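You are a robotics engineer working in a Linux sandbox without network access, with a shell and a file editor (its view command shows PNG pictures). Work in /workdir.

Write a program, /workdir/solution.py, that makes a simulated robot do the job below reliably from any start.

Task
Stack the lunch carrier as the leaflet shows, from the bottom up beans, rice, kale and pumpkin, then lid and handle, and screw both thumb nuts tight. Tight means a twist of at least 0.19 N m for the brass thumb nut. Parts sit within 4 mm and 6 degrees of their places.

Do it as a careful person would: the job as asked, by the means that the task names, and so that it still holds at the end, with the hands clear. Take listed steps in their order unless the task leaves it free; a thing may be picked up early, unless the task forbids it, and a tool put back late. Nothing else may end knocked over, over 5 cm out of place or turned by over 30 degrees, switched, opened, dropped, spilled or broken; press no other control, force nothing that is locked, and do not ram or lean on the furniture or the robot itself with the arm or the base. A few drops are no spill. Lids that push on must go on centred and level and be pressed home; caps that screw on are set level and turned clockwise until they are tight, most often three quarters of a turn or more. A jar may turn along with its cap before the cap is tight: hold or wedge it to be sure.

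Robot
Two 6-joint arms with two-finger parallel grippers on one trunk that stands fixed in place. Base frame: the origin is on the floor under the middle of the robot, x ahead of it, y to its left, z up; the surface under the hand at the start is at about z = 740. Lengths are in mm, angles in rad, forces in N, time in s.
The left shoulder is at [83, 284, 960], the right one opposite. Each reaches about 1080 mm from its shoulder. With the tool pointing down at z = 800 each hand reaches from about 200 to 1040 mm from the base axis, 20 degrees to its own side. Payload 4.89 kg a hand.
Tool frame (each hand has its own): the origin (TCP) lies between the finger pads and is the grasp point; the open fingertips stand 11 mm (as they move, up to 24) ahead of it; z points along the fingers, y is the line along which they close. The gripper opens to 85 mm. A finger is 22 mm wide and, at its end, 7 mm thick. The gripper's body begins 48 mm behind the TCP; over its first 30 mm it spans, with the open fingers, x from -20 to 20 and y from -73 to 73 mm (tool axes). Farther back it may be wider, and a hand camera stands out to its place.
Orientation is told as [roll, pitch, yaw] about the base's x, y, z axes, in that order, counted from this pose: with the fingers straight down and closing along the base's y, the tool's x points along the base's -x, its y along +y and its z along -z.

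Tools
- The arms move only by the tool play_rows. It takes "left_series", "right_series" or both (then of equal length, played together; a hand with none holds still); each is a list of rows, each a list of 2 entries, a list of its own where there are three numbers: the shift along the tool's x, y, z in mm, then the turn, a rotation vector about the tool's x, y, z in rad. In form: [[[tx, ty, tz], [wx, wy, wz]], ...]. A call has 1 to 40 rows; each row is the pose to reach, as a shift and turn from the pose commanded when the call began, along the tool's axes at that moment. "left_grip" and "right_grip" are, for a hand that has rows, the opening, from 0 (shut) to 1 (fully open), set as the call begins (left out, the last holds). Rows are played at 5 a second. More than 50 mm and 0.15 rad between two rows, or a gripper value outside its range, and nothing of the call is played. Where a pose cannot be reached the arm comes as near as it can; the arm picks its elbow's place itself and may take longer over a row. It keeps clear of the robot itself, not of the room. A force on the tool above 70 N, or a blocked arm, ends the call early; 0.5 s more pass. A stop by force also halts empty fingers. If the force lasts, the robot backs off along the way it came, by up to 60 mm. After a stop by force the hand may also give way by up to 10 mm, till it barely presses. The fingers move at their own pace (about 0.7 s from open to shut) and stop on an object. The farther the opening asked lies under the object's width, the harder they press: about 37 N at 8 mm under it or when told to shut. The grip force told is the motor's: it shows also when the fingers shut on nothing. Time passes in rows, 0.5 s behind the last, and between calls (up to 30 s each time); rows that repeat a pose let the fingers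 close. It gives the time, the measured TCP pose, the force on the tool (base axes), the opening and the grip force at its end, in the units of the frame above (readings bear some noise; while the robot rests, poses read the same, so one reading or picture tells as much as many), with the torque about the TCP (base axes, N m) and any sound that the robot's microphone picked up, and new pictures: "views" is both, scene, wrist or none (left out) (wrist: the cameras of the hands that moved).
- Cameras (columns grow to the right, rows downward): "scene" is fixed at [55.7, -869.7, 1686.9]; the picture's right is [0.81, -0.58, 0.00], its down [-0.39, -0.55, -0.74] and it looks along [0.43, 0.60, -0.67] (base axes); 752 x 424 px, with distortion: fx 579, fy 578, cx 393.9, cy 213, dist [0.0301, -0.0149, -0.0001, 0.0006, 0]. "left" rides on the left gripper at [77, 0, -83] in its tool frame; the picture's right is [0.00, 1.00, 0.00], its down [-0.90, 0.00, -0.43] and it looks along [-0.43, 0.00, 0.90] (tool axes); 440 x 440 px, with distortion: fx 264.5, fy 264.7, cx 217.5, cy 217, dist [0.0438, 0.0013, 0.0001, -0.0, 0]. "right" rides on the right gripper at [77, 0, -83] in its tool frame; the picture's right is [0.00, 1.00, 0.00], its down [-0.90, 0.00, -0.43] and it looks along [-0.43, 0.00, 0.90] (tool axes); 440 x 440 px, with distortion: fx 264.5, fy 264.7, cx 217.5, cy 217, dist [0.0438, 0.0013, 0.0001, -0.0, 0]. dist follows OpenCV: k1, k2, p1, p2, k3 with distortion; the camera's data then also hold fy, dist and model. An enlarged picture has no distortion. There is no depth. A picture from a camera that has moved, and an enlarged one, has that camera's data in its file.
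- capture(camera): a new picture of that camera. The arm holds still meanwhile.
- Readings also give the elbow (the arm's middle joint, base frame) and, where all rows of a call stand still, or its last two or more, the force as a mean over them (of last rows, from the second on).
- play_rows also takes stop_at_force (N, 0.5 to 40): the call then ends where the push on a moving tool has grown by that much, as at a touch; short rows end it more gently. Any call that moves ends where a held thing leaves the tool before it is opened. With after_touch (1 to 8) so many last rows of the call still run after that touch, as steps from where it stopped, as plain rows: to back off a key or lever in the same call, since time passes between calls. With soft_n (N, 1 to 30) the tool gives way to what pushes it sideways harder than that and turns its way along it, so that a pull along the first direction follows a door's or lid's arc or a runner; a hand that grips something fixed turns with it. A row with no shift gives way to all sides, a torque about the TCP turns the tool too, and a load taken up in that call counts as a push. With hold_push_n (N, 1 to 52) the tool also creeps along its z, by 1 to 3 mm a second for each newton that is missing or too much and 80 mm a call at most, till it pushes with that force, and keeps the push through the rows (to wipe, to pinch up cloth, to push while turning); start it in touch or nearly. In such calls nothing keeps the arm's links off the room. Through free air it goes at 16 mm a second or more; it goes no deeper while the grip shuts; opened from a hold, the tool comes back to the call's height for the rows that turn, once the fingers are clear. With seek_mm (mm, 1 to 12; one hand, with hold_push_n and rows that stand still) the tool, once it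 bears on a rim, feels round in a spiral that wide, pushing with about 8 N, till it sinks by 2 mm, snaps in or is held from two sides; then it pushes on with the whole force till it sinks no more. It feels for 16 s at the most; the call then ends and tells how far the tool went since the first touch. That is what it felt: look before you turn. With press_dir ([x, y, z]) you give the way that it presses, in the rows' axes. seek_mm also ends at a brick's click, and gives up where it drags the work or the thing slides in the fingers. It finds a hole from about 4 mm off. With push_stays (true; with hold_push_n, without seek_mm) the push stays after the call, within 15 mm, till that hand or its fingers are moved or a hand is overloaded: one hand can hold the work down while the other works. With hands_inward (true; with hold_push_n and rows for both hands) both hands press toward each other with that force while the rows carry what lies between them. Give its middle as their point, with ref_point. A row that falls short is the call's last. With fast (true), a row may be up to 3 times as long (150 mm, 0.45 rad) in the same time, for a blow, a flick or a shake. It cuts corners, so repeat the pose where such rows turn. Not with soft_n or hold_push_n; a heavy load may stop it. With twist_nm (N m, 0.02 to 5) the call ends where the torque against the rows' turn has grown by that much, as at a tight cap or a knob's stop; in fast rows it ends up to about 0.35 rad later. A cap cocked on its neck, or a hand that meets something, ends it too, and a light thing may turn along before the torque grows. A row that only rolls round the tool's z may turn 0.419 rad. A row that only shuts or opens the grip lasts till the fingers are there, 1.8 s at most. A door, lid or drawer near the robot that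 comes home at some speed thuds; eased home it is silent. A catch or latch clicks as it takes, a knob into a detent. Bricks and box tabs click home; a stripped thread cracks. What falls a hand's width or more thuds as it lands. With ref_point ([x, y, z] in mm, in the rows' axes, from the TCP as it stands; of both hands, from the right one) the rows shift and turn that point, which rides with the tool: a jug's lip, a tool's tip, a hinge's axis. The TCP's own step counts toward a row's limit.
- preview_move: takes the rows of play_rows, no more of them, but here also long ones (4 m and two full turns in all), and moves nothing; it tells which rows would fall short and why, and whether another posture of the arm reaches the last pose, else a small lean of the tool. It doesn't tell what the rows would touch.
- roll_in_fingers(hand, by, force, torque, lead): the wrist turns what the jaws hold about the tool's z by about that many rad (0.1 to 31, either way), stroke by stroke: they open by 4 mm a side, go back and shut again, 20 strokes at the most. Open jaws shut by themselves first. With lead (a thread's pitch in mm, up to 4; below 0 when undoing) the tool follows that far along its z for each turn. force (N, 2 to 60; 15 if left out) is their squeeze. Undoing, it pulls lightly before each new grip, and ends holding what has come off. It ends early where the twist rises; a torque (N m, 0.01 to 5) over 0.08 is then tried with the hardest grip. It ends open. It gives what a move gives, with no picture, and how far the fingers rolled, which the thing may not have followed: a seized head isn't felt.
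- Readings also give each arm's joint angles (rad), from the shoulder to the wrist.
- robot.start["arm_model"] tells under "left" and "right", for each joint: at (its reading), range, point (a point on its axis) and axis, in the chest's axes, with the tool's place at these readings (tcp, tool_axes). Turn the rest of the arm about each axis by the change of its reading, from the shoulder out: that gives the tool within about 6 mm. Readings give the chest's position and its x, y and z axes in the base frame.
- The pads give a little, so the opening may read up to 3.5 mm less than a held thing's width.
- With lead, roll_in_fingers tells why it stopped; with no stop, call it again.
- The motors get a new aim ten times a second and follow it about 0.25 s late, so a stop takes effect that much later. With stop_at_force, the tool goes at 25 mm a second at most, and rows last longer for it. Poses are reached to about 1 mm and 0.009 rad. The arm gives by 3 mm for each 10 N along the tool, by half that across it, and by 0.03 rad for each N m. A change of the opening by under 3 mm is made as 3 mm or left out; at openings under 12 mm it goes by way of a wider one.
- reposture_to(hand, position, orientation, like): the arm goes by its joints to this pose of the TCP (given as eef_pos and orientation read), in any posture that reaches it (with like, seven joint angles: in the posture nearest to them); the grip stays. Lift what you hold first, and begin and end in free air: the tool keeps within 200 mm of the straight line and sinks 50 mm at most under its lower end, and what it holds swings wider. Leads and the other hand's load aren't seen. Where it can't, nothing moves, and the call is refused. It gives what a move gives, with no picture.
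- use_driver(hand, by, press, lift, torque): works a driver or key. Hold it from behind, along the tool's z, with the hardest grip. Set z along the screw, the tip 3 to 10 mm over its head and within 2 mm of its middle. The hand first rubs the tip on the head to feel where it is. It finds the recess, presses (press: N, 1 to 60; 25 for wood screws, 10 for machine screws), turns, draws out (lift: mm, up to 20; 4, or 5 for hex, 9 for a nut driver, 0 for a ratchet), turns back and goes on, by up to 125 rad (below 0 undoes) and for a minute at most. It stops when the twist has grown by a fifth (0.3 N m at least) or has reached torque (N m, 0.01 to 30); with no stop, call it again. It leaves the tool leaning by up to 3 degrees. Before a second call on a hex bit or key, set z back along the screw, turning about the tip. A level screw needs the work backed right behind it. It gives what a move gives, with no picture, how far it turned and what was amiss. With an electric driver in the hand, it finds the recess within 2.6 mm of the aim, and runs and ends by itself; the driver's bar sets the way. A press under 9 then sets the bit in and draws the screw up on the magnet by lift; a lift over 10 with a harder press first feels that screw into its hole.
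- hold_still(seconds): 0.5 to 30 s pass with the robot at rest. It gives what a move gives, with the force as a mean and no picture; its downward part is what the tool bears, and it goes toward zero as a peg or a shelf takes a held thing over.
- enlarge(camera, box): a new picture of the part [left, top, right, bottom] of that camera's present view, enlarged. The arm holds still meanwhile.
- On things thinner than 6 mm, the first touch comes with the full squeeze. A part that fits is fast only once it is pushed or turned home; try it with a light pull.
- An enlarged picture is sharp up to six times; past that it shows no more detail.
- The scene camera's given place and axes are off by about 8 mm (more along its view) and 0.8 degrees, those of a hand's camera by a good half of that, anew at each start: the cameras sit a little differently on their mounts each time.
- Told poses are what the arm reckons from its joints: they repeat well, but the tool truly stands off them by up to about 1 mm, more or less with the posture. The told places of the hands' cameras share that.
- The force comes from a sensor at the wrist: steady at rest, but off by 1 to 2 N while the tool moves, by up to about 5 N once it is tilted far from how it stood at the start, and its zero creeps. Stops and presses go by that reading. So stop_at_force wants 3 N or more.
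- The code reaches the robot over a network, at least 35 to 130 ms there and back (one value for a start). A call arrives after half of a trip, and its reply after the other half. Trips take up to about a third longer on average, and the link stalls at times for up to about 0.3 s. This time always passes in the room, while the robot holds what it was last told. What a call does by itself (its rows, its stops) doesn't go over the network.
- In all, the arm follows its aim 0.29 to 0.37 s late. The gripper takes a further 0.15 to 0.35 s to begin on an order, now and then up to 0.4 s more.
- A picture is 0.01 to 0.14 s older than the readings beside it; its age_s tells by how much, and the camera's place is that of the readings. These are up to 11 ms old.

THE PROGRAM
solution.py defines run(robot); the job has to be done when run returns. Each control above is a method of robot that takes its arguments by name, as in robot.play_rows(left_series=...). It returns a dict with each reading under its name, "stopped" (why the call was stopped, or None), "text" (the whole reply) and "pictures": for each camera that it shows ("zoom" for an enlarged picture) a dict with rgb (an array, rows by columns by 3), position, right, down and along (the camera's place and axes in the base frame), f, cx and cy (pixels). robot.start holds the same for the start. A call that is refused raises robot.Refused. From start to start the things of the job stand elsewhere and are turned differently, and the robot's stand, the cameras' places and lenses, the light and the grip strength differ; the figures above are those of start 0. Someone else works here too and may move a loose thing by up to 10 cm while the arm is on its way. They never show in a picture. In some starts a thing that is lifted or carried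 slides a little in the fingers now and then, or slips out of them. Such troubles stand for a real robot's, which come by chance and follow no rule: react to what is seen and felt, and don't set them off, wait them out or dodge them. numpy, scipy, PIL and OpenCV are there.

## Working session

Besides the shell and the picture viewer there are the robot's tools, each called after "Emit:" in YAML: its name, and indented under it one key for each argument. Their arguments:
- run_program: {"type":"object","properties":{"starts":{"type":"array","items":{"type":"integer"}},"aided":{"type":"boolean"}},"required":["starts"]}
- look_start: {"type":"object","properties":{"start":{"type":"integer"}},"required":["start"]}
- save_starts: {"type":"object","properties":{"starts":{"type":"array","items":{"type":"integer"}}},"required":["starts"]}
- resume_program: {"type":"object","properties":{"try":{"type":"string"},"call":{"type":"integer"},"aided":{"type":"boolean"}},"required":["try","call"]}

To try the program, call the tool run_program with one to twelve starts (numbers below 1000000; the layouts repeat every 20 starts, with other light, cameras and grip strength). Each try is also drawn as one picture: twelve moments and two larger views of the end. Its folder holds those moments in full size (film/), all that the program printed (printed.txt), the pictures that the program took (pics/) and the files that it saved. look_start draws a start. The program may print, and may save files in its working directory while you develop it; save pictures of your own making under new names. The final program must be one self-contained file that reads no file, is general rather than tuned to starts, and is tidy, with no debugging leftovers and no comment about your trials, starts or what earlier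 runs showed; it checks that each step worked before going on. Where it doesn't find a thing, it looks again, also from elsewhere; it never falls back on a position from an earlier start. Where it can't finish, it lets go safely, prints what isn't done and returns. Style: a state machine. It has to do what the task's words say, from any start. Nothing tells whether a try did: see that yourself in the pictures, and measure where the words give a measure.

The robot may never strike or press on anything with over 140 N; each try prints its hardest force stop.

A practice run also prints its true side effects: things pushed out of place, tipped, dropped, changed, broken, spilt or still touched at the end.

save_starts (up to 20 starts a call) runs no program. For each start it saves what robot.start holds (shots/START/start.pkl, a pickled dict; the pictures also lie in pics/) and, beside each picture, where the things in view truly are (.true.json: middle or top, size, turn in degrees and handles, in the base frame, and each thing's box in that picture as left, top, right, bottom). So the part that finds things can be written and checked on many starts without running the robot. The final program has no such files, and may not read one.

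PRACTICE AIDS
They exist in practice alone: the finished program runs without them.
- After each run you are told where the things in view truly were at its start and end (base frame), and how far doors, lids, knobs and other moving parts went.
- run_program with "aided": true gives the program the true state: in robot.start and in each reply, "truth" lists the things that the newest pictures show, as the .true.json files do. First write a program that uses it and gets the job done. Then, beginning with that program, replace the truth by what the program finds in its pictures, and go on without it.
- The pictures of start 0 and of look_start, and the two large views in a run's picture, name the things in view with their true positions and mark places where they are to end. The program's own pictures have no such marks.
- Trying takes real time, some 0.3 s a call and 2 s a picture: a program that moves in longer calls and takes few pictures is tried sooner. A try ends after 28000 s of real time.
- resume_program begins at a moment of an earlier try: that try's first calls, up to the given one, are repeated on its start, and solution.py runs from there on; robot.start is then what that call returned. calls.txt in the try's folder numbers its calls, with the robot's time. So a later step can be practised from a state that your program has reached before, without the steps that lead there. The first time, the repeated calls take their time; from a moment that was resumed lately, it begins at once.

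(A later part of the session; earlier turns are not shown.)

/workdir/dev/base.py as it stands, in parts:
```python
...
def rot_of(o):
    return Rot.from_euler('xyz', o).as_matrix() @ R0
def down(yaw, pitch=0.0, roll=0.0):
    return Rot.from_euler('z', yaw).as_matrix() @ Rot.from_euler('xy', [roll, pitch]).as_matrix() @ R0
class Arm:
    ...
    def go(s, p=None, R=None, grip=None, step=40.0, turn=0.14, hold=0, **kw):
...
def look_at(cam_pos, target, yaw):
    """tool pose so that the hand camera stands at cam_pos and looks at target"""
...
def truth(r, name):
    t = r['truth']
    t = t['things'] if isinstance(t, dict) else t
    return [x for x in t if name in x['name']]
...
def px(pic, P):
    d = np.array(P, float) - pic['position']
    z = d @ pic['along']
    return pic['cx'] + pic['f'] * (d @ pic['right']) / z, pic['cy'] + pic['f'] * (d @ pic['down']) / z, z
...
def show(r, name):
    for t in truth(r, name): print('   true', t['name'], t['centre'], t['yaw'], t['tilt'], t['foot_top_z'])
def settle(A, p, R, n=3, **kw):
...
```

```bash
cd /workdir; cat $(ls -d runs/* | tail -1)/printed.txt | cut -c1-200 | grep -v true | head -22
```

```text
taken dict_keys(['stopped', 'text', 'taken', 'truth', 'pictures'])
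221.5 stopped in row 5 (left hand): the force on the tool changed by as much [678.0, -54.1, 958.0] [0.0, 0.0, 0.124] F [-0.7, 0.2, 0.6] M [0.05, -0.07, 0.0] gap 25.9 38.3 []
223.0  [678.0, -54.1, 958.0] [-0.001, 0.0, 0.124] F [-1.2, 0.6, 5.7] M [0.06, -0.04, 0.0] gap 25.9 38.9 []
227.7  [680.0, -55.3, 949.8] [-0.002, 0.0, 0.115] F [-0.2, 0.0, -0.2] M [0.0, -0.05, 0.0] gap 35.5 0.0 []
0 233.0 [681.1, -54.7, 952.5] [680.8, -54.8, 952.2] -0.478 [-0.1, -1.0, -0.9] -0.01 0.02 [680.0, -55.0, 932.0] -87.0 [612.0, -63.0, 834.0] 7.0 None []
6 262.6 [681.2, -55.3, 951.6] [680.9, -55.0, 951.4] -0.477 [-0.5, -0.2, -0.4] 0.0 0.03 [681.0, -55.0, 931.0] -140.0 [612.0, -63.0, 834.0] 7.0 None []
12 293.2 [681.3, -55.1, 950.4] [681.0, -54.8, 950.2] -0.473 [-0.4, -0.3, -0.2] 0.0 0.03 [681.0, -55.0, 930.0] 167.0 [612.0, -63.0, 834.0] 7.0 None []
18 323.1 [680.7, -55.0, 949.1] [680.7, -54.9, 949.0] -0.475 [-0.3, -0.1, -0.5] -0.01 0.03 [681.0, -55.0, 929.0] 113.0 [612.0, -63.0, 834.0] 7.0 None []
24 353.1 [680.5, -54.7, 948.1] [680.5, -54.6, 948.0] -0.478 [0.0, 0.1, -0.1] 0.0 0.03 [681.0, -55.0, 927.0] 61.0 [612.0, -63.0, 834.0] 7.0 None []
28 373.0 [680.9, -54.8, 946.7] [680.7, -54.6, 946.7] -0.475 [-0.1, -0.1, -0.4] 0.0 0.03 [681.0, -55.0, 927.0] 145.0 [612.0, -63.0, 834.0] 7.0 None []
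29 378.0 [680.7, -54.8, 946.7] [680.6, -54.6, 946.6] -0.475 [0.1, -0.1, 0.0] -0.01 0.04 [681.0, -55.0, 926.0] 77.0 [612.0, -63.0, 834.0] 7.0 None []
30 383.1 [680.7, -54.8, 946.7] [680.6, -54.6, 946.5] -0.48 [-0.1, -0.4, -0.6] 0.0 0.04 [681.0, -55.0, 926.0] 8.0 [612.0, -63.0, 834.0] 7.0 None []
31 388.2 [680.8, -54.5, 945.8] [680.7, -54.4, 945.8] -0.473 [0.2, -0.3, -0.1] 0.0 0.05 [681.0, -55.0, 926.0] -61.0 [612.0, -63.0, 834.0] 7.0 None []
32 393.4 [680.8, -54.6, 945.9] [680.8, -54.4, 945.8] -0.476 [0.2, -0.5, 0.1] 0.01 0.05 [681.0, -55.0, 926.0] -130.0 [612.0, -63.0, 834.0] 7.0 None []
33 398.6 [680.8, -54.5, 945.6] [680.8, -54.4, 945.4] -0.475 [0.0, 0.3, -0.8] -0.01 0.05 [681.0, -55.0, 926.0] 162.0 [612.0, -63.0, 834.0] 7.0 None []
34 403.4 [680.9, -54.6, 945.5] [680.9, -54.5, 945.4] -0.477 [-0.8, -0.1, -0.4] 0.01 0.02 [681.0, -55.0, 925.0] 93.0 [612.0, -63.0, 834.0] 7.0 None []
35 408.4 [680.9, -54.6, 945.4] [681.0, -54.6, 945.4] -0.473 [-0.4, 0.0, -0.5] 0.01 0.19 [681.0, -55.0, 925.0] 25.0 [612.0, -63.0, 834.0] 7.0 None []
36 413.5 [680.9, -54.6, 945.5] [680.9, -54.5, 945.5] -0.466 [-0.6, -0.2, -0.5] 0.0 0.24 [681.0, -55.0, 925.0] -41.0 [612.0, -63.0, 834.0] 7.0 None []
37 418.5 [681.0, -54.6, 944.8] [680.9, -54.6, 944.8] -0.466 [0.7, -0.8, -0.6] 0.0 0.38 [681.0, -55.0, 925.0] -99.0 [612.0, -63.0, 834.0] 7.0 None []
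38 423.4 [680.9, -54.7, 944.9] [680.8, -54.6, 945.1] -0.466 [0.0, 0.0, -0.7] 0.0 0.26 [681.0, -55.0, 925.0] -102.0 [612.0, -63.0, 834.0] 7.0 None []
39 428.5 [680.7, -54.7, 944.4] [680.9, -54.7, 944.4] -0.469 [-0.6, 0.1, -0.5] 0.0 0.24 [681.0, -55.0, 925.0] -102.0 [612.0, -63.0, 834.0] 7.0 None []
40 433.9 [680.7, -54.8, 944.7] [680.7, -54.6, 944.8] -0.47 [-1.9, -0.3, 0.0] 0.0 0.25 [681.0, -55.0, 925.0] -102.0 [612.0, -63.0, 834.0] 7.0 None []
```

```bash
cd /workdir
python3 - <<'EOF'
import pickle, numpy as np, sys
sys.path.insert(0,'dev')
from base import *
np.set_printoptions(precision=4, suppress=True)
out=[]
for s in range(20):
    d=pickle.load(open(f'shots/{s}/start.pkl','rb'))
    for side in ('left','right'):
        R=np.array(d['arm_model'][side]['tool_axes']).T; R=rot_of(d[side+'_orientation']); p=d['pictures'][side]
        out.append(np.r_[R.T@(p['position']-d[side+'_eef_pos']), R.T@p['right'], R.T@p['along'], p['f'], p['cx'], p['cy'], p['dist'][0], p['rgb'].shape[0]])
out=np.array(out); print(out.mean(0)); print(out.std(0)); print(out[:8,9:])
print({pickle.load(open(f'shots/{s}/start.pkl','rb'))['pictures']['scene']['rgb'].shape for s in range(20)})
EOF
cat > dev/c1.py <<'EOF'
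def run(robot):
    L, A = Arm(robot, 'left'), Arm(robot, 'right')
    log = []
    def shot(A, tag, P, size):
        r = A.go(hold=1)
        R = rot_of(r[A.side + '_orientation']); p = np.array(r[A.side + '_eef_pos'])
        c = robot.start['pictures'][A.side]
        pic = dict(position=p + R @ [77, 0, -83], right=R @ [0, 1, 0], down=R @ [-.9023, 0, -.4312], along=R @ [-.4312, 0, .9023], f=c['f'], cx=c['cx'], cy=c['cy'])
        u, v, z = px(pic, P); h = min(220, max(37, size * c['f'] / z / 2))
        u = min(max(u, h), 440 - h); v = min(max(v, h), 440 - h)
        q = robot.enlarge(camera=A.side, box=[int(u - h), int(v - h), int(u - h) + int(2 * h), int(v - h) + int(2 * h)])
        log.append(dict(tag=tag, side=A.side, pic=q['pictures']['zoom'], truth=q['truth'], p=p, R=R))
    def around(A, name, P, size, dist, views, safe=1060):
        for az, el in views:
            az, el = math.radians(az), math.radians(el)
            cam = P + dist * np.array([-math.cos(az) * math.cos(el), -math.sin(az) * math.cos(el), math.sin(el)])
            p, R = look_at(cam, P, az)
            R2 = R @ Rot.from_euler('y', -0.25).as_matrix(); p = cam - R2 @ [77, 0, -83]; R = R2
            A.go([A.p[0], A.p[1], max(safe, A.p[2])]); A.go([p[0], p[1], max(safe, p[2])], R); r = A.go(p, R, stop_at_force=None) if False else A.go(p, R)
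            shot(A, name, P, size)
        A.go([A.p[0], A.p[1], max(safe, A.p[2])])
    L.go([380, 430, 1100])
    shot(A, 'full', np.array([700, -200, 740]), 5000)
    def at(name, k=0): return np.array(truth(robot.capture(camera='scene'), name)[k]['centre'])
    around(A, 'blue', at('blue'), 175, 240, [(0, 89), (-70, 65), (25, 35), (100, 60), (-30, 45)])
    around(A, 'handle', at('handle'), 175, 240, [(0, 89), (-54, 35), (-54, 60), (36, 50), (100, 55)])
    around(A, 'lid', at('lid'), 175, 240, [(0, 89), (-18, 55), (60, 50), (-70, 70), (15, 40)])
    around(A, 'frame', at('frame'), 260, 330, [(0, 89), (97, 40), (50, 50), (-40, 60), (97, 65)])
    A.go([380, -430, 1100], down(0))
    around(L, 'nut', at('nut'), 45, 190, [(0, 89), (-50, 35), (30, 50), (-90, 60)])
    around(L, 'green', at('green'), 175, 240, [(0, 89), (-70, 45), (19, 55), (60, 65), (-110, 60)])
    pickle.dump(log, open('geo.pkl', 'wb'))
EOF
cat dev/base.py dev/c1.py > solution.py
```

```text
[ 76.7384   0.0675 -83.1646  -0.0005   1.      -0.0003  -0.4303   0.0001
   0.9027 264.5    217.5    217.       0.0438 440.    ]
[0.5615 0.6327 0.4942 0.0011 0.     0.0013 0.0008 0.0012 0.0004 0.
 0.     0.     0.     0.    ]
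[[264.5    217.5    217.       0.0438 440.    ]
 [264.5    217.5    217.       0.0438 440.    ]
 [264.5    217.5    217.       0.0438 440.    ]
 [264.5    217.5    217.       0.0438 440.    ]
 [264.5    217.5    217.       0.0438 440.    ]
 [264.5    217.5    217.       0.0438 440.    ]
 [264.5    217.5    217.       0.0438 440.    ]
 [264.5    217.5    217.       0.0438 440.    ]]
{(424, 752, 3)}
```

Emit:
run_program:
  starts: [5]
  aided: true

```text
start 5: the program ran to its end; ended at 215 s after 161 calls; force stops 0; side effects: none; picture: runs/015_start5/film.png
truly, at the start (base frame, mm): lunch carrier frame middle [612.0, -63.0, 834.0], turned 7.0 degrees; blue bean tin middle [797.0, -357.0, 761.0], turned 115.0 degrees; red rice tin middle [567.0, 120.0, 761.0], turned 170.0 degrees; yellow kale tin middle [516.0, -224.0, 761.0], turned -13.0 degrees; green pumpkin tin middle [811.0, 152.0, 761.0], turned -71.0 degrees; lunch carrier lid middle [812.0, -143.0, 758.0], turned -108.0 degrees; lunch carrier handle middle [742.0, -561.0, 774.0], turned -144.0 degrees; brass thumb nut middle [729.0, 340.0, 748.0], turned -26.0 degrees; brass thumb nut middle [863.0, 277.0, 748.0], turned -142.0 degrees; lunch carrier leaflet middle [1028.0, -105.0, 873.0], turned -85.0 degrees
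truly, at the end (base frame, mm): lunch carrier frame middle [612.0, -63.0, 834.0], turned 7.0 degrees; blue bean tin middle [797.0, -357.0, 761.0], turned 115.0 degrees; red rice tin middle [567.0, 120.0, 761.0], turned 170.0 degrees; yellow kale tin middle [516.0, -224.0, 761.0], turned -13.0 degrees; green pumpkin tin middle [811.0, 152.0, 761.0], turned -71.0 degrees; lunch carrier lid middle [812.0, -143.0, 758.0], turned -108.0 degrees; lunch carrier handle middle [742.0, -561.0, 774.0], turned -144.0 degrees; brass thumb nut middle [729.0, 340.0, 748.0], turned -26.0 degrees; brass thumb nut middle [863.0, 277.0, 748.0], turned -142.0 degrees; lunch carrier leaflet middle [1028.0, -105.0, 873.0], turned -85.0 degrees
```

```bash
cd /workdir && ls runs/015_start5 . ; mkdir -p data; mv $(find . -name geo.pkl | head -1) data/geo.pkl; python3 - <<'EOF'
import pickle, numpy as np
from PIL import Image
np.set_printoptions(precision=4, suppress=True, linewidth=200)
log=pickle.load(open('data/geo.pkl','rb'))
for e in log[::2]:
    p=e['pic'];R=e['R']
    print(e['tag'],e['side'],(R.T@(p['position']-e['p'])).round(2),R.T@p['right'],R.T@p['along'],p['f'],p['cx'],p['cy'],p['rgb'].shape)
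M=Image.new('RGB',(440*4,440*3))
for k,i in enumerate([1,3,7,8,9,12,13,17,18,22,23,21]): M.paste(Image.fromarray(log[i]['pic']['rgb']),((k%4)*440,(k//4)*440))
M.save('v/a.png')
EOF
```

```text
.:
dev
pics
runs
shots
solution.py
start0
v

runs/015_start5:
calls.txt
film
film.png
geo.pkl
pics
printed.txt
solution.py
full right [ 75.9   0.  -83. ] [-0.0003  1.      0.0001] [-0.4304 -0.0003  0.9026] 272.2 217.5 217.1 (440, 440, 3)
blue right [ 76.49   0.84 -83.27] [0.0003 1.     0.0004] [-0.4299 -0.0002  0.9028] 591.7 223.2 368.8 (440, 440, 3)
blue right [ 77.22  -0.82 -83.32] [-0.0001  1.      0.0005] [-0.4305 -0.0005  0.9026] 588.9 219.9 371.3 (440, 440, 3)
handle right [ 76.06  -0.2  -83.35] [0.0003 1.     0.0006] [-0.4309 -0.0004  0.9024] 588.7 222.1 369.1 (440, 440, 3)
handle right [ 76.04   0.81 -83.13] [-0.0003  1.      0.0004] [-0.4295 -0.0004  0.9031] 588.9 219.9 369.1 (440, 440, 3)
handle right [ 77.23  -0.77 -83.3 ] [-0.0017  0.9999  0.    ] [-0.4316 -0.0008  0.902 ] 588.9 219.9 369.1 (440, 440, 3)
lid right [ 75.99  -0.08 -82.9 ] [-0.0005  1.      0.0002] [-0.4302 -0.0003  0.9027] 583.3 100.2 374.9 (440, 440, 3)
lid right [ 76.4    0.92 -82.95] [-0.0005  1.      0.0002] [-0.4298 -0.0005  0.9029] 533.8 159.7 429.6 (440, 440, 3)
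frame right [ 76.3   -0.13 -83.29] [-0.001   1.0001 -0.0001] [-0.4296 -0.0004  0.9031] 557.4 67.7 295.1 (440, 440, 3)
frame right [ 76.65  -0.67 -82.97] [-0.0009  0.9999 -0.0003] [-0.4295 -0.0003  0.903 ] 672.5 168.6 260.0 (440, 440, 3)
frame right [ 77.05  -0.88 -83.38] [ 0.0003  1.     -0.001 ] [-0.4304  0.0009  0.9027] 633.5 302.3 240.0 (440, 440, 3)
nut left [ 76.76  -0.28 -83.22] [0.0003 1.0001 0.0001] [-0.4301  0.0001  0.9028] 1576.3 228.8 622.4 (440, 440, 3)
nut left [ 76.59  -0.19 -82.89] [-0.0017  1.      0.0003] [-0.4311 -0.001   0.9023] 1574.5 222.9 622.0 (440, 440, 3)
green left [ 76.92  -0.25 -83.16] [ 0.0005  1.     -0.0012] [-0.431   0.0014  0.9023] 632.9 215.2 338.6 (440, 440, 3)
green left [ 76.97   0.01 -83.58] [0.0001 1.     0.0003] [-0.431  -0.0003  0.9023] 569.5 265.3 388.1 (440, 440, 3)
```

View /workdir/v/a.png

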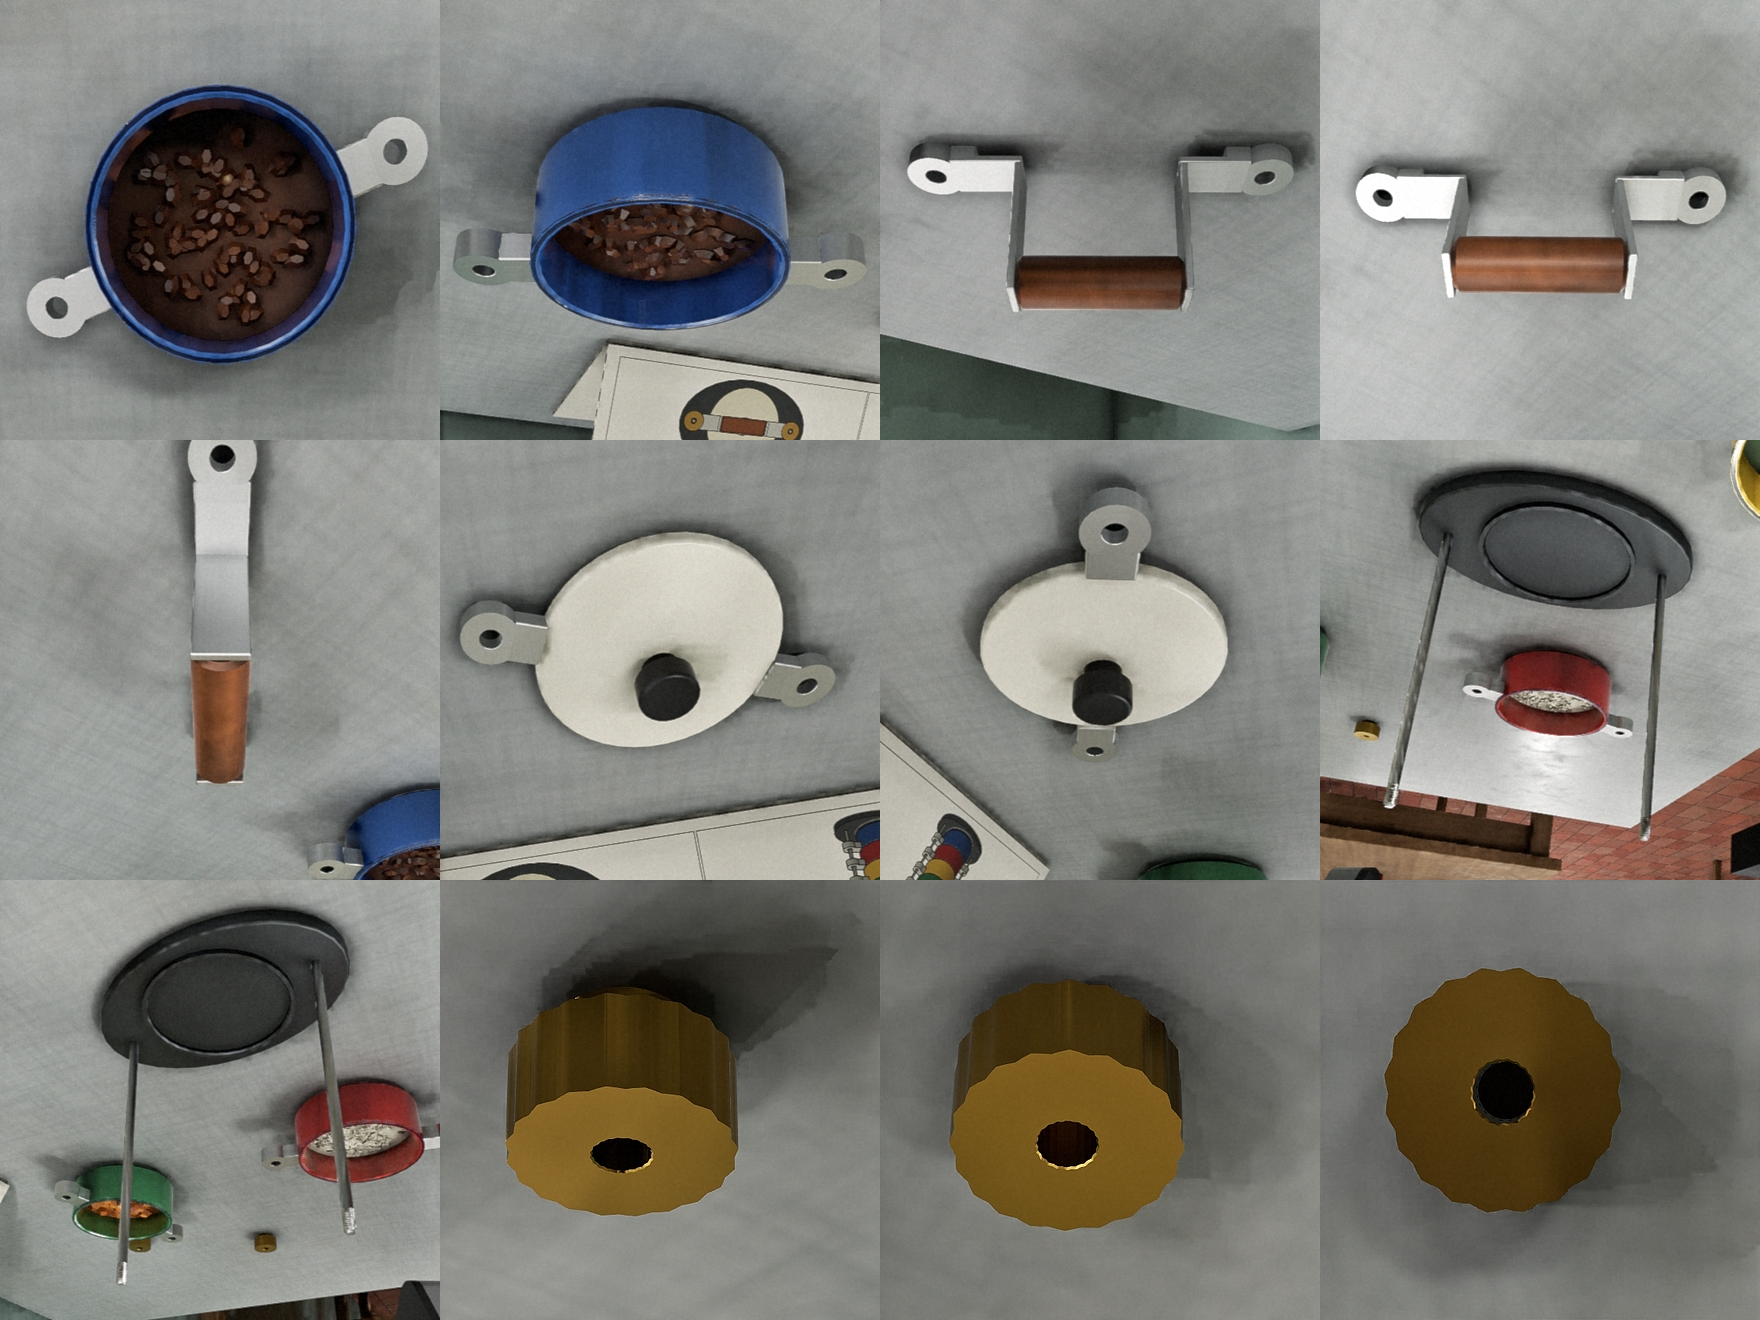

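```bash
cd /workdir
mkdir -p src && cat > src/10_head.py <<'EOF'
"""Stack the four-tier lunch carrier and screw its two thumb nuts tight."""
import itertools
import math
from collections import namedtuple

import cv2
import numpy as np
from scipy.spatial.transform import Rotation

TABLE = 740.0
EAR = 69.0            # from a part's middle to each of its two holes
ROD_TOP = 189.0       # above the table


# ---------------------------------------------------------------- poses (4 x 4)

def rigid(place=(0, 0, 0), turn=(0, 0, 0)):
    pose = np.eye(4)
    pose[:3, :3] = Rotation.from_rotvec(np.array(turn, float)).as_matrix()
    pose[:3, 3] = place
    return pose


def upright(x, y, z, yaw=0.0):
    return rigid((x, y, z), (0, 0, yaw))


def pointing_down(x, y, z, yaw=0.0):
    return upright(x, y, z, yaw) @ np.diag([-1.0, 1.0, -1.0, 1.0])


def shifted(pose, dx=0.0, dy=0.0, dz=0.0):
    return rigid((dx, dy, dz)) @ pose


def inverse(pose):
    return np.linalg.inv(pose)


def apply(pose, points):
    return np.asarray(points, float) @ pose[:3, :3].T + pose[:3, 3]


def turn_of(pose):
    return Rotation.from_matrix(pose[:3, :3]).as_rotvec()


def yaw_of(pose):
    """Heading of a part or of the tool, taken from its y axis."""
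    return math.atan2(-pose[0, 1], pose[1, 1])


def lean_of(pose):
    return math.acos(min(1.0, abs(pose[2, 2])))


def wrapped(angle, near=0.0, period=2 * math.pi):
    return near + (angle - near + period / 2) % period - period / 2


def distance(a, b):
    """Between two poses, seen from above."""
    return float(np.linalg.norm(a[:2, 3] - b[:2, 3]))

EOF
cat > src/20_shapes.py <<'EOF'

# ---------------------------------------------------------------- shapes

class Solid:
    """A cylinder (maybe oval or bored) or a box, with the edges that show in pictures.

    edges: t top, b bottom, s sides, i top of the bore.
    """

    def __init__(self, pose, half, curved, bore=0.0, edges='', weight=1.0):
        self.pose, self.half, self.curved = pose, np.array(half, float), curved
        self.bore, self.edges, self.weight = bore, edges, weight

    def moved(self, pose, edges=True):
        return Solid(pose @ self.pose, self.half, self.curved, self.bore,
                     self.edges if edges else '', self.weight)

    def outline(self, eye, step):
        """Points on the edges as seen from the eye, and the edges' directions there."""
        a, b, h = self.half
        runs, lines = [], []
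        if self.curved:
            for kind, ra, rb, z in (('t', a, b, h), ('b', a, b, -h), ('i', self.bore, self.bore, h)):
                if kind in self.edges:
                    t = np.linspace(0, 2 * math.pi, max(16, int(math.pi * (ra + rb) / step)), endpoint=False)
                    runs.append((np.c_[ra * np.cos(t), rb * np.sin(t), 0 * t + z],
                                 np.c_[-np.sin(t), rb / ra * np.cos(t), 0 * t]))
            ex, ey = apply(inverse(self.pose), eye)[:2] / (a, b)
            spread = math.acos(1 / max(1.0, math.hypot(ex, ey)))
            corners = [(a * math.cos(t), b * math.sin(t))
                       for t in (math.atan2(ey, ex) + spread, math.atan2(ey, ex) - spread)]
        else:
            corners = [(a, b), (-a, b), (-a, -b), (a, -b)]
            for kind, z in (('t', h), ('b', -h)):
                if kind in self.edges:
                    lines += [((*corners[k - 1], z), (*corners[k], z)) for k in range(4)]
        if 's' in self.edges:
            lines += [((*c, -h), (*c, h)) for c in corners]
        for start, end in np.array(lines, float):
            length = np.linalg.norm(end - start)
            count = max(2, int(length / step))
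            t = (np.arange(count)[:, None] + 0.5) / count
            runs.append((start + t * (end - start), np.tile((end - start) / length, (count, 1))))
        points, along = (np.concatenate(column) for column in zip(*runs))
        return apply(self.pose, points), along @ self.pose[:3, :3].T

    def hides(self, points, eye, margin):
        """Which of the points this solid, grown by the margin, hides from the eye."""
        local = inverse(self.pose)
        start = apply(local, points)
        ray = apply(local, eye) - start + 1e-9
        half = self.half + margin

        def within_oval(radii):
            o, d = start[:, :2] / radii, ray[:, :2] / radii
            dd, od = (d * d).sum(1), (o * d).sum(1)
            root = np.sqrt(np.maximum(od * od - dd * ((o * o).sum(1) - 1), 0))
            return (-od - root) / dd, (-od + root) / dd

        near, far = (-half - start) / ray, (half - start) / ray
        enter = np.maximum(np.minimum(near, far).max(1), 0)
        leave = np.minimum(np.maximum(near, far).min(1), 1)
        if self.curved:
            first, last = within_oval(half[:2])
            enter, leave = np.maximum(enter, first), np.minimum(leave, last)
        hidden = enter < leave
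        if self.bore:
            first, last = within_oval(np.full(2, self.bore - margin))
            hidden &= (enter < first) | (leave > last)
        return hidden


def drum(radius, z0, z1, edges='', x=0.0, bore=0.0, radius_y=None, weight=1.0):
    return Solid(rigid((x, 0, (z0 + z1) / 2)), (radius, radius_y or radius, (z1 - z0) / 2),
                 True, bore, edges, weight)


def block(xs, ys, zs, edges=''):
    spans = np.array([xs, ys, zs], float)
    return Solid(rigid(spans.mean(1)), np.abs(spans[:, 1] - spans[:, 0]) / 2, False, edges=edges)


def moved(shape, pose, edges=True):
    return [solid.moved(pose, edges) for solid in shape]


def at_both_ends(*solids):
    return list(solids) + moved(solids, upright(0, 0, 0, math.pi))


# Each part stands on z = 0 with its holes along x.
TIN = [drum(50, 6, 42, 'tsi', bore=47), drum(46, 0, 20)] + at_both_ends(
    drum(11.5, 28, 40, 'tbsi', EAR, 4.25, weight=2), block((50, 60), (-8, 8), (28, 40), 't'))
LID = [drum(50, 6, 12, 'ts'), drum(45, 0, 6), drum(7, 12, 23), drum(12, 23, 36, 'ts')] + at_both_ends(
    drum(11.5, 6, 14, 'tbsi', EAR, 4.25, weight=2), block((46, 60), (-9, 9), (6, 14), 't'))
HANDLE = [Solid(rigid((0, 0, 58), (0, math.pi / 2, 0)), (9, 9, 32), True, edges='s')] + at_both_ends(
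    drum(11.5, 0, 8, 'tbsi', EAR, 4.25, weight=2), block((32, 60), (-9, 9), (5, 8), 't'),
    block((32, 35), (-9, 9), (8, 68), 'ts'))
NUT = [drum(12.8, 4, 17, 'tsi', bore=3.25), drum(8, 0, 4)]
FRAME = [drum(88, 0, 12, 'tb', radius_y=60), drum(50, 12, 16, 'ti', bore=46)] + at_both_ends(
    drum(3, 12, 178, 's', EAR), drum(3, 178, ROD_TOP - 1, 's', EAR, weight=3), drum(2, ROD_TOP - 1, ROD_TOP, 't', EAR))


def gripper_shape(gap):
    """The fingers and their linkage in the tool frame, as far as they get into the camera's way."""
    tip = 24.5 - 13 * (gap / 85) ** 2
    inner = gap / 2
    return at_both_ends(block((-12, 12), (inner - 1, inner + 9), (tip - 45, tip)),
                        block((-9, 9), (inner, inner + 17), (tip - 45, tip - 4)),
                        block((-20, 20), (max(inner - 12, 0), 75), (-130, tip - 42)))

EOF
cat > src/30_fit.py <<'EOF'

# ---------------------------------------------------------------- fitting shapes to pictures

CAMERA_MOUNT = rigid((76.75, 0, -83.2))
CAMERA_MOUNT[:3, :3] = np.array([[0, 1, 0], [-0.90269, 0, -0.43029], [-0.43029, 0, 0.90269]]).T

Fit = namedtuple('Fit', 'pose match mount')


def camera_pose(picture):
    pose = rigid(picture['position'])
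    pose[:3, :3] = Rotation.from_matrix(np.c_[picture['right'], picture['down'], picture['along']]).as_matrix()
    return pose


class View:
    """An undistorted picture, the pose of what carries its camera, and the solids in its way."""

    def __init__(self, picture, carrier, mount, screens=()):
        self.rgb = np.asarray(picture['rgb'])
        self.image = cv2.GaussianBlur(self.rgb.astype(np.float32), (0, 0), 0.8)
        self.f, self.centre = picture['f'], np.array([picture['cx'], picture['cy']])
        self.carrier, self.mount, self.screens = carrier, mount, list(screens)

    @property
    def eye(self):
        return (self.carrier @ self.mount)[:3, 3]

    def project(self, points, mount=None):
        """Pixels of base-frame points, and their depths."""
        seen = apply(inverse(self.carrier @ (self.mount if mount is None else mount)), points)
        depth = np.maximum(seen[..., 2:], 1.0)
        return self.centre + self.f * seen[..., :2] / depth, depth[..., 0]

    def shows(self, points, border=2):
        """Which base-frame points lie in the picture and behind no screen."""
        pixels, depth = self.project(points)
        size = np.array(self.rgb.shape[1::-1])
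        shown = (depth > 20) & (pixels > border).all(-1) & (pixels < size - 1 - border).all(-1)
        for solid in self.screens:
            shown &= ~solid.hides(points, self.eye, 1.0)
        return shown

    def sample(self, image, pixels):
        pixels = pixels.astype(np.float32)
        return cv2.remap(image, pixels[..., 0], pixels[..., 1], cv2.INTER_LINEAR, borderMode=cv2.BORDER_REPLICATE)

    def edges_of(self, shape, pose, spacing=4.0):
        """The shape's visible edge points (in its own frame), their normals in the picture and weights."""
        eye = apply(inverse(pose), self.eye)
        found = [(np.zeros((0, 3)), np.zeros((0, 3)), np.zeros(0), np.zeros(0))]
        for index, solid in enumerate(shape):
            if solid.edges:
                step = spacing * np.linalg.norm(eye - solid.pose[:3, 3]) / self.f
                points, along = solid.outline(eye, step)
                found.append((points, along, np.full(len(points), solid.weight), np.full(len(points), index)))
        points, along, weights, owner = (np.concatenate(column) for column in zip(*found))
        keep = self.shows(apply(pose, points))
        for index, solid in enumerate(shape):
            rest = np.flatnonzero(keep)
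            own = owner[rest] == index
            keep[rest[own]] = ~solid.hides(points[rest[own]], eye, -0.1)
            keep[rest[~own]] = ~solid.hides(points[rest[~own]], eye, 0.3)
        points, along, weights = points[keep], along[keep], weights[keep]
        tangent = self.project(apply(pose, points + 0.1 * along))[0] - self.project(apply(pose, points))[0]
        tangent /= np.linalg.norm(tangent, axis=1, keepdims=True) + 1e-12
        return points, np.c_[-tangent[:, 1], tangent[:, 0]], weights

    def edges_near(self, pixels, normals, reach, count=4):
        """For each pixel, the clearest edges along its normal: their offsets and strengths (0 to 1)."""
        offsets = np.arange(-reach - 1.5, reach + 1.6, 0.5)
        line = pixels[:, None] + offsets[None, :, None] * normals[:, None]
        aside = np.c_[normals[:, 1], -normals[:, 0]][:, None]
        profile = sum(self.sample(self.image, line + k * aside) for k in (-1.5, 0, 1.5)) / 3
        slope = np.linalg.norm(profile[:, 2:] - profile[:, :-2], axis=2)
        slope *= 100 / (30 + profile[:, 1:-1].mean(2))
        left, mid, right = slope[:, :-2], slope[:, 1:-1], slope[:, 2:]
        peaks = np.where((mid > left) & (mid >= right), mid, 0)
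        exact = offsets[2:-2] + 0.25 * (right - left) / np.maximum(2 * mid - left - right, 1e-6)
        best = np.argsort(-peaks, axis=1)[:, :count]
        height = np.take_along_axis(peaks, best, 1)
        strength = height ** 2 / (height ** 2 + 5.0 ** 2) * np.sqrt(height / (height[:, :1] + 1e-6))
        return np.where(height > 0, np.take_along_axis(exact, best, 1), 0), strength

    def grain(self, blur):
        """The direction of the edges at each pixel, as a vector of twice their angle."""
        gx = cv2.Sobel(self.image, cv2.CV_32F, 1, 0, scale=0.125)
        gy = cv2.Sobel(self.image, cv2.CV_32F, 0, 1, scale=0.125)
        xx, yy, xy = (gx * gx).sum(2), (gy * gy).sum(2), (gx * gy).sum(2)
        floor = (0.06 * (30 + self.image.mean(2))) ** 2
        field = np.dstack([xx - yy, 2 * xy]) / (xx + yy + floor)[..., None]
        return cv2.GaussianBlur(field, (0, 0), blur)


def fit(shape, pose, views, slack, blurs=(4, 2.5, 1.5, 1, 1), mount_slack=None):
    """Pull a shape onto the edges in the views.

    slack: how far the pose may be off, along (mm) and about (rad) its own axes.
    mount_slack: the same for the camera's mount, which is then found too.
    match is the share of the shape's edges that the pictures bear out.
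    """
    sigma = np.array(list(slack) + list(mount_slack or ()), float)
    state, match = np.zeros(len(sigma)), 0.0

    def unpack(x):
        x = x * sigma
        mount = views[0].mount @ rigid(x[6:9], x[9:]) if mount_slack else None
        return pose @ rigid(x[:3], x[3:6]), mount

    for blur in blurs:
        now, mount = unpack(state)
        nearby = [unpack(state + 1e-3 * axis) for axis in np.eye(len(sigma))]
        rows = []
        for view in views:
            points, normals, weights = view.edges_of(shape, now)
            if len(points):
                pixels, depth = view.project(apply(now, points), mount)
                slopes = [((view.project(apply(p, points), m)[0] - pixels) * normals).sum(1) * 1e3 for p, m in nearby]
                rows.append((np.transpose(slopes), *view.edges_near(pixels, normals, 3 * blur), weights, view.f / depth))
        if not rows:
            return Fit(pose, 0.0, None)
        jacobian, offsets, strengths, weights, scale = (np.concatenate(column) for column in zip(*rows))
        width = np.maximum(blur, 0.12 * scale)[:, None]
        step = np.zeros(len(sigma))
        for _ in range(6):
            odds = strengths * np.exp(-0.5 * ((offsets - (jacobian @ step)[:, None]) / width) ** 2)
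            trust = odds / (odds.sum(1, keepdims=True) + 0.1)
            gain = weights / (2.0 * blur) ** 2
            normal = jacobian.T @ (jacobian * (gain * trust.sum(1))[:, None]) + np.eye(len(sigma))
            step = np.linalg.solve(normal, jacobian.T @ (gain * (trust * offsets).sum(1)) - state)
        state += step
        match = float(np.average(odds.max(1) > 0.25, weights=weights))
    found, mount = unpack(state)
    return Fit(found, match, mount)


def search(shape, guess, view, reach, swing, keep=3):
    """The likeliest poses within reach (mm) and swing (rad) of a guess, by trying them all."""
    scale = view.f / view.project(guess[:3, 3])[1]
    stride = max(1.5 / scale, reach / 14)
    grain = view.grain(max(1.5, stride * scale * 0.7))
    steps = np.arange(-(reach // stride), reach // stride + 1) * stride
    shifts = np.array([(dx, dy, 0) for dx in steps for dy in steps])
    turns = int(swing * EAR / max(stride, 2.0))
    tried = []
    for turn in np.linspace(-swing, swing, 2 * turns + 1) if turns else [0.0]:
        pose = guess @ upright(0, 0, 0, turn)
        points, normals, weights = view.edges_of(shape, pose, spacing=7.0)
        if len(points):
            seen = view.sample(grain, view.project(apply(pose, points)[None] + shifts[:, None])[0])
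            wanted = np.c_[normals[:, 0] ** 2 - normals[:, 1] ** 2, 2 * normals[:, 0] * normals[:, 1]]
            scores = (seen * wanted).sum(2) @ weights / (weights.sum() + 20)
            tried += [(scores[k], shifted(pose, *shifts[k])) for k in np.argsort(-scores)[:12]]
    best = []
    for _, pose in sorted(tried, key=lambda entry: -entry[0]):
        if len(best) < keep and all(ends_apart(pose, other) > 2.5 * stride + 1 for other in best):
            best.append(pose)
    return best


def ends_apart(a, b):
    """How far the holes of a part in one pose lie from those in another, seen from above."""
    ends_a, ends_b = (apply(pose, [(EAR, 0, 0), (-EAR, 0, 0)])[:, :2] for pose in (a, b))
    return min(np.linalg.norm(ends_a - ends, axis=1).max() for ends in (ends_b, ends_b[::-1]))


def locate(shape, guess, views, slack, reach, swing):
    """Search in the first view, then fit to all of them."""
    fits = [fit(shape, pose, views, slack) for pose in search(shape, guess, views[0], reach, swing)]
    return max(fits, key=lambda found: found.match, default=Fit(guess, 0.0, None))

EOF
cat > dev/vt.py <<'EOF'
import glob, pickle, sys, time
src = ''.join(open(f).read() for f in sorted(glob.glob('/workdir/src/*.py')))
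exec(compile(src, 'src', 'exec'))
from PIL import Image
np.set_printoptions(precision=2, suppress=True, linewidth=200)
def overlay(view, shape, pose, scale=1, col=(255,0,255)):
    im = cv2.resize(view.rgb, None, fx=scale, fy=scale, interpolation=cv2.INTER_CUBIC).copy()
    pts, nrm, w = view.edges_of(shape, pose)
    for u, v in view.project(apply(pose, pts))[0]:
        cv2.circle(im, (int(((u + .5) * scale - .5) * 16), int(((v + .5) * scale - .5) * 16)), 12, col, -1, cv2.LINE_AA, 4)
    return im
def sheet(ims, cols, out='/workdir/v/a.png'):
    w, h = max(i.shape[1] for i in ims), max(i.shape[0] for i in ims)
    M = Image.new('RGB', (w * cols, h * ((len(ims) + cols - 1) // cols)))
    for k, i in enumerate(ims): M.paste(Image.fromarray(i), ((k % cols) * w, (k // cols) * h))
    M.save(out)
def true_pose(truth, name, k=0):
    t = [x for x in truth if name in x['name']][k]
    return upright(t['centre'][0], t['centre'][1], t['foot_top_z'][0], math.radians(t['yaw']))
def say(p): return '(%.2f %.2f %.2f yaw %.2f tilt %.2f %.2f)' % (*p[:3, 3], math.degrees(yaw_of(p)), math.degrees(p[2,0]), math.degrees(p[2,1]))
def saym(m):
    d = inverse(CAMERA_MOUNT) @ m
    return '%s %s' % (d[:3, 3], turn_of(d) * 1000)
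EOF
cat > dev/g1.py <<'EOF'
exec(open('/workdir/dev/vt.py').read())
log = pickle.load(open('/workdir/data/geo.pkl', 'rb'))
def mk(e, mount):
    T = camera_pose(e['pic']) @ inverse(CAMERA_MOUNT); T[:3, 3] = e['p']
    return View(e['pic'], T, mount, moved(gripper_shape(85), T))
res = {}
for name, shape in (('blue', TIN), ('handle', HANDLE), ('lid', LID), ('frame', FRAME), ('nut', NUT), ('green', TIN)):
    es = [e for e in log if e['tag'] == name]
    pose = true_pose(es[0]['truth'], name)
    mount = CAMERA_MOUNT if name != 'nut' else CAMERA_MOUNT
    t0 = time.time()
    for rep in range(2):
        views = [mk(e, mount) for e in es]
        f = fit(shape, pose, views, (3, 3, 1, .002, .002, .05), blurs=(16, 10, 6, 4, 2.5, 1.5, 1, 1) if rep == 0 else (2, 1, 1), mount_slack=(4, 4, 4, .008, .008, .008))
        pose, mount = f.pose, f.mount
    print(name, say(true_pose(es[0]['truth'], name)), say(f.pose), round(f.match, 2), saym(f.mount), round(time.time() - t0, 1))
    res[name] = (shape, pose, [mk(e, mount) for e in es])
pickle.dump({k: (v[1], v[2][0].mount) for k, v in res.items()}, open('/workdir/data/geo_fit.pkl', 'wb'))
if len(sys.argv) > 1:
    sheet([overlay(res[a.split(':')[0]][2][int(a.split(':')[1])], *res[a.split(':')[0]][:2], scale=1.5) for a in sys.argv[1:]], 3)
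EOF
python3 dev/g1.py blue:2 blue:4 handle:1 lid:2 frame:2 nut:1
```

```text
blue (797.00 -357.00 740.00 yaw 115.00 tilt 0.00 0.00) (796.38 -356.90 740.09 yaw 114.52 tilt 0.12 0.15) 0.78 [ 0.68 -3.51 -6.38] [ 0.38  0.49 -3.94] 0.5
handle (742.00 -561.00 740.00 yaw -144.00 tilt -0.00 0.00) (742.01 -560.76 740.36 yaw -143.56 tilt 0.31 0.11) 0.76 [-0.27  3.09 -4.52] [ 25.36   7.81 -15.21] 0.4
lid (812.00 -143.00 740.00 yaw -108.00 tilt -0.00 0.00) (811.71 -142.43 739.85 yaw -108.47 tilt -0.13 0.02) 0.85 [ 2.16 -4.36 -6.6 ] [-3.16 -6.63 -1.26] 0.4
frame (612.00 -63.00 740.00 yaw 7.00 tilt 0.00 0.00) (611.73 -62.93 739.10 yaw 7.24 tilt -0.19 0.13) 0.9 [-0.51 -2.56 -7.27] [ 1.14  2.78 -3.29] 0.6
nut (729.00 340.00 740.00 yaw -26.00 tilt -0.00 0.00) (728.48 340.69 739.63 yaw -30.53 tilt -0.05 -0.05) 0.9 [ 5.24 -2.34  4.51] [-9.35 -2.51  2.02] 0.2
green (811.00 152.00 740.00 yaw -71.00 tilt -0.00 0.00) (811.03 151.93 739.70 yaw -71.16 tilt 0.09 -0.11) 0.9 [ 4.56 -0.95 -0.04] [-7.35  2.97 -2.79] 0.5
```

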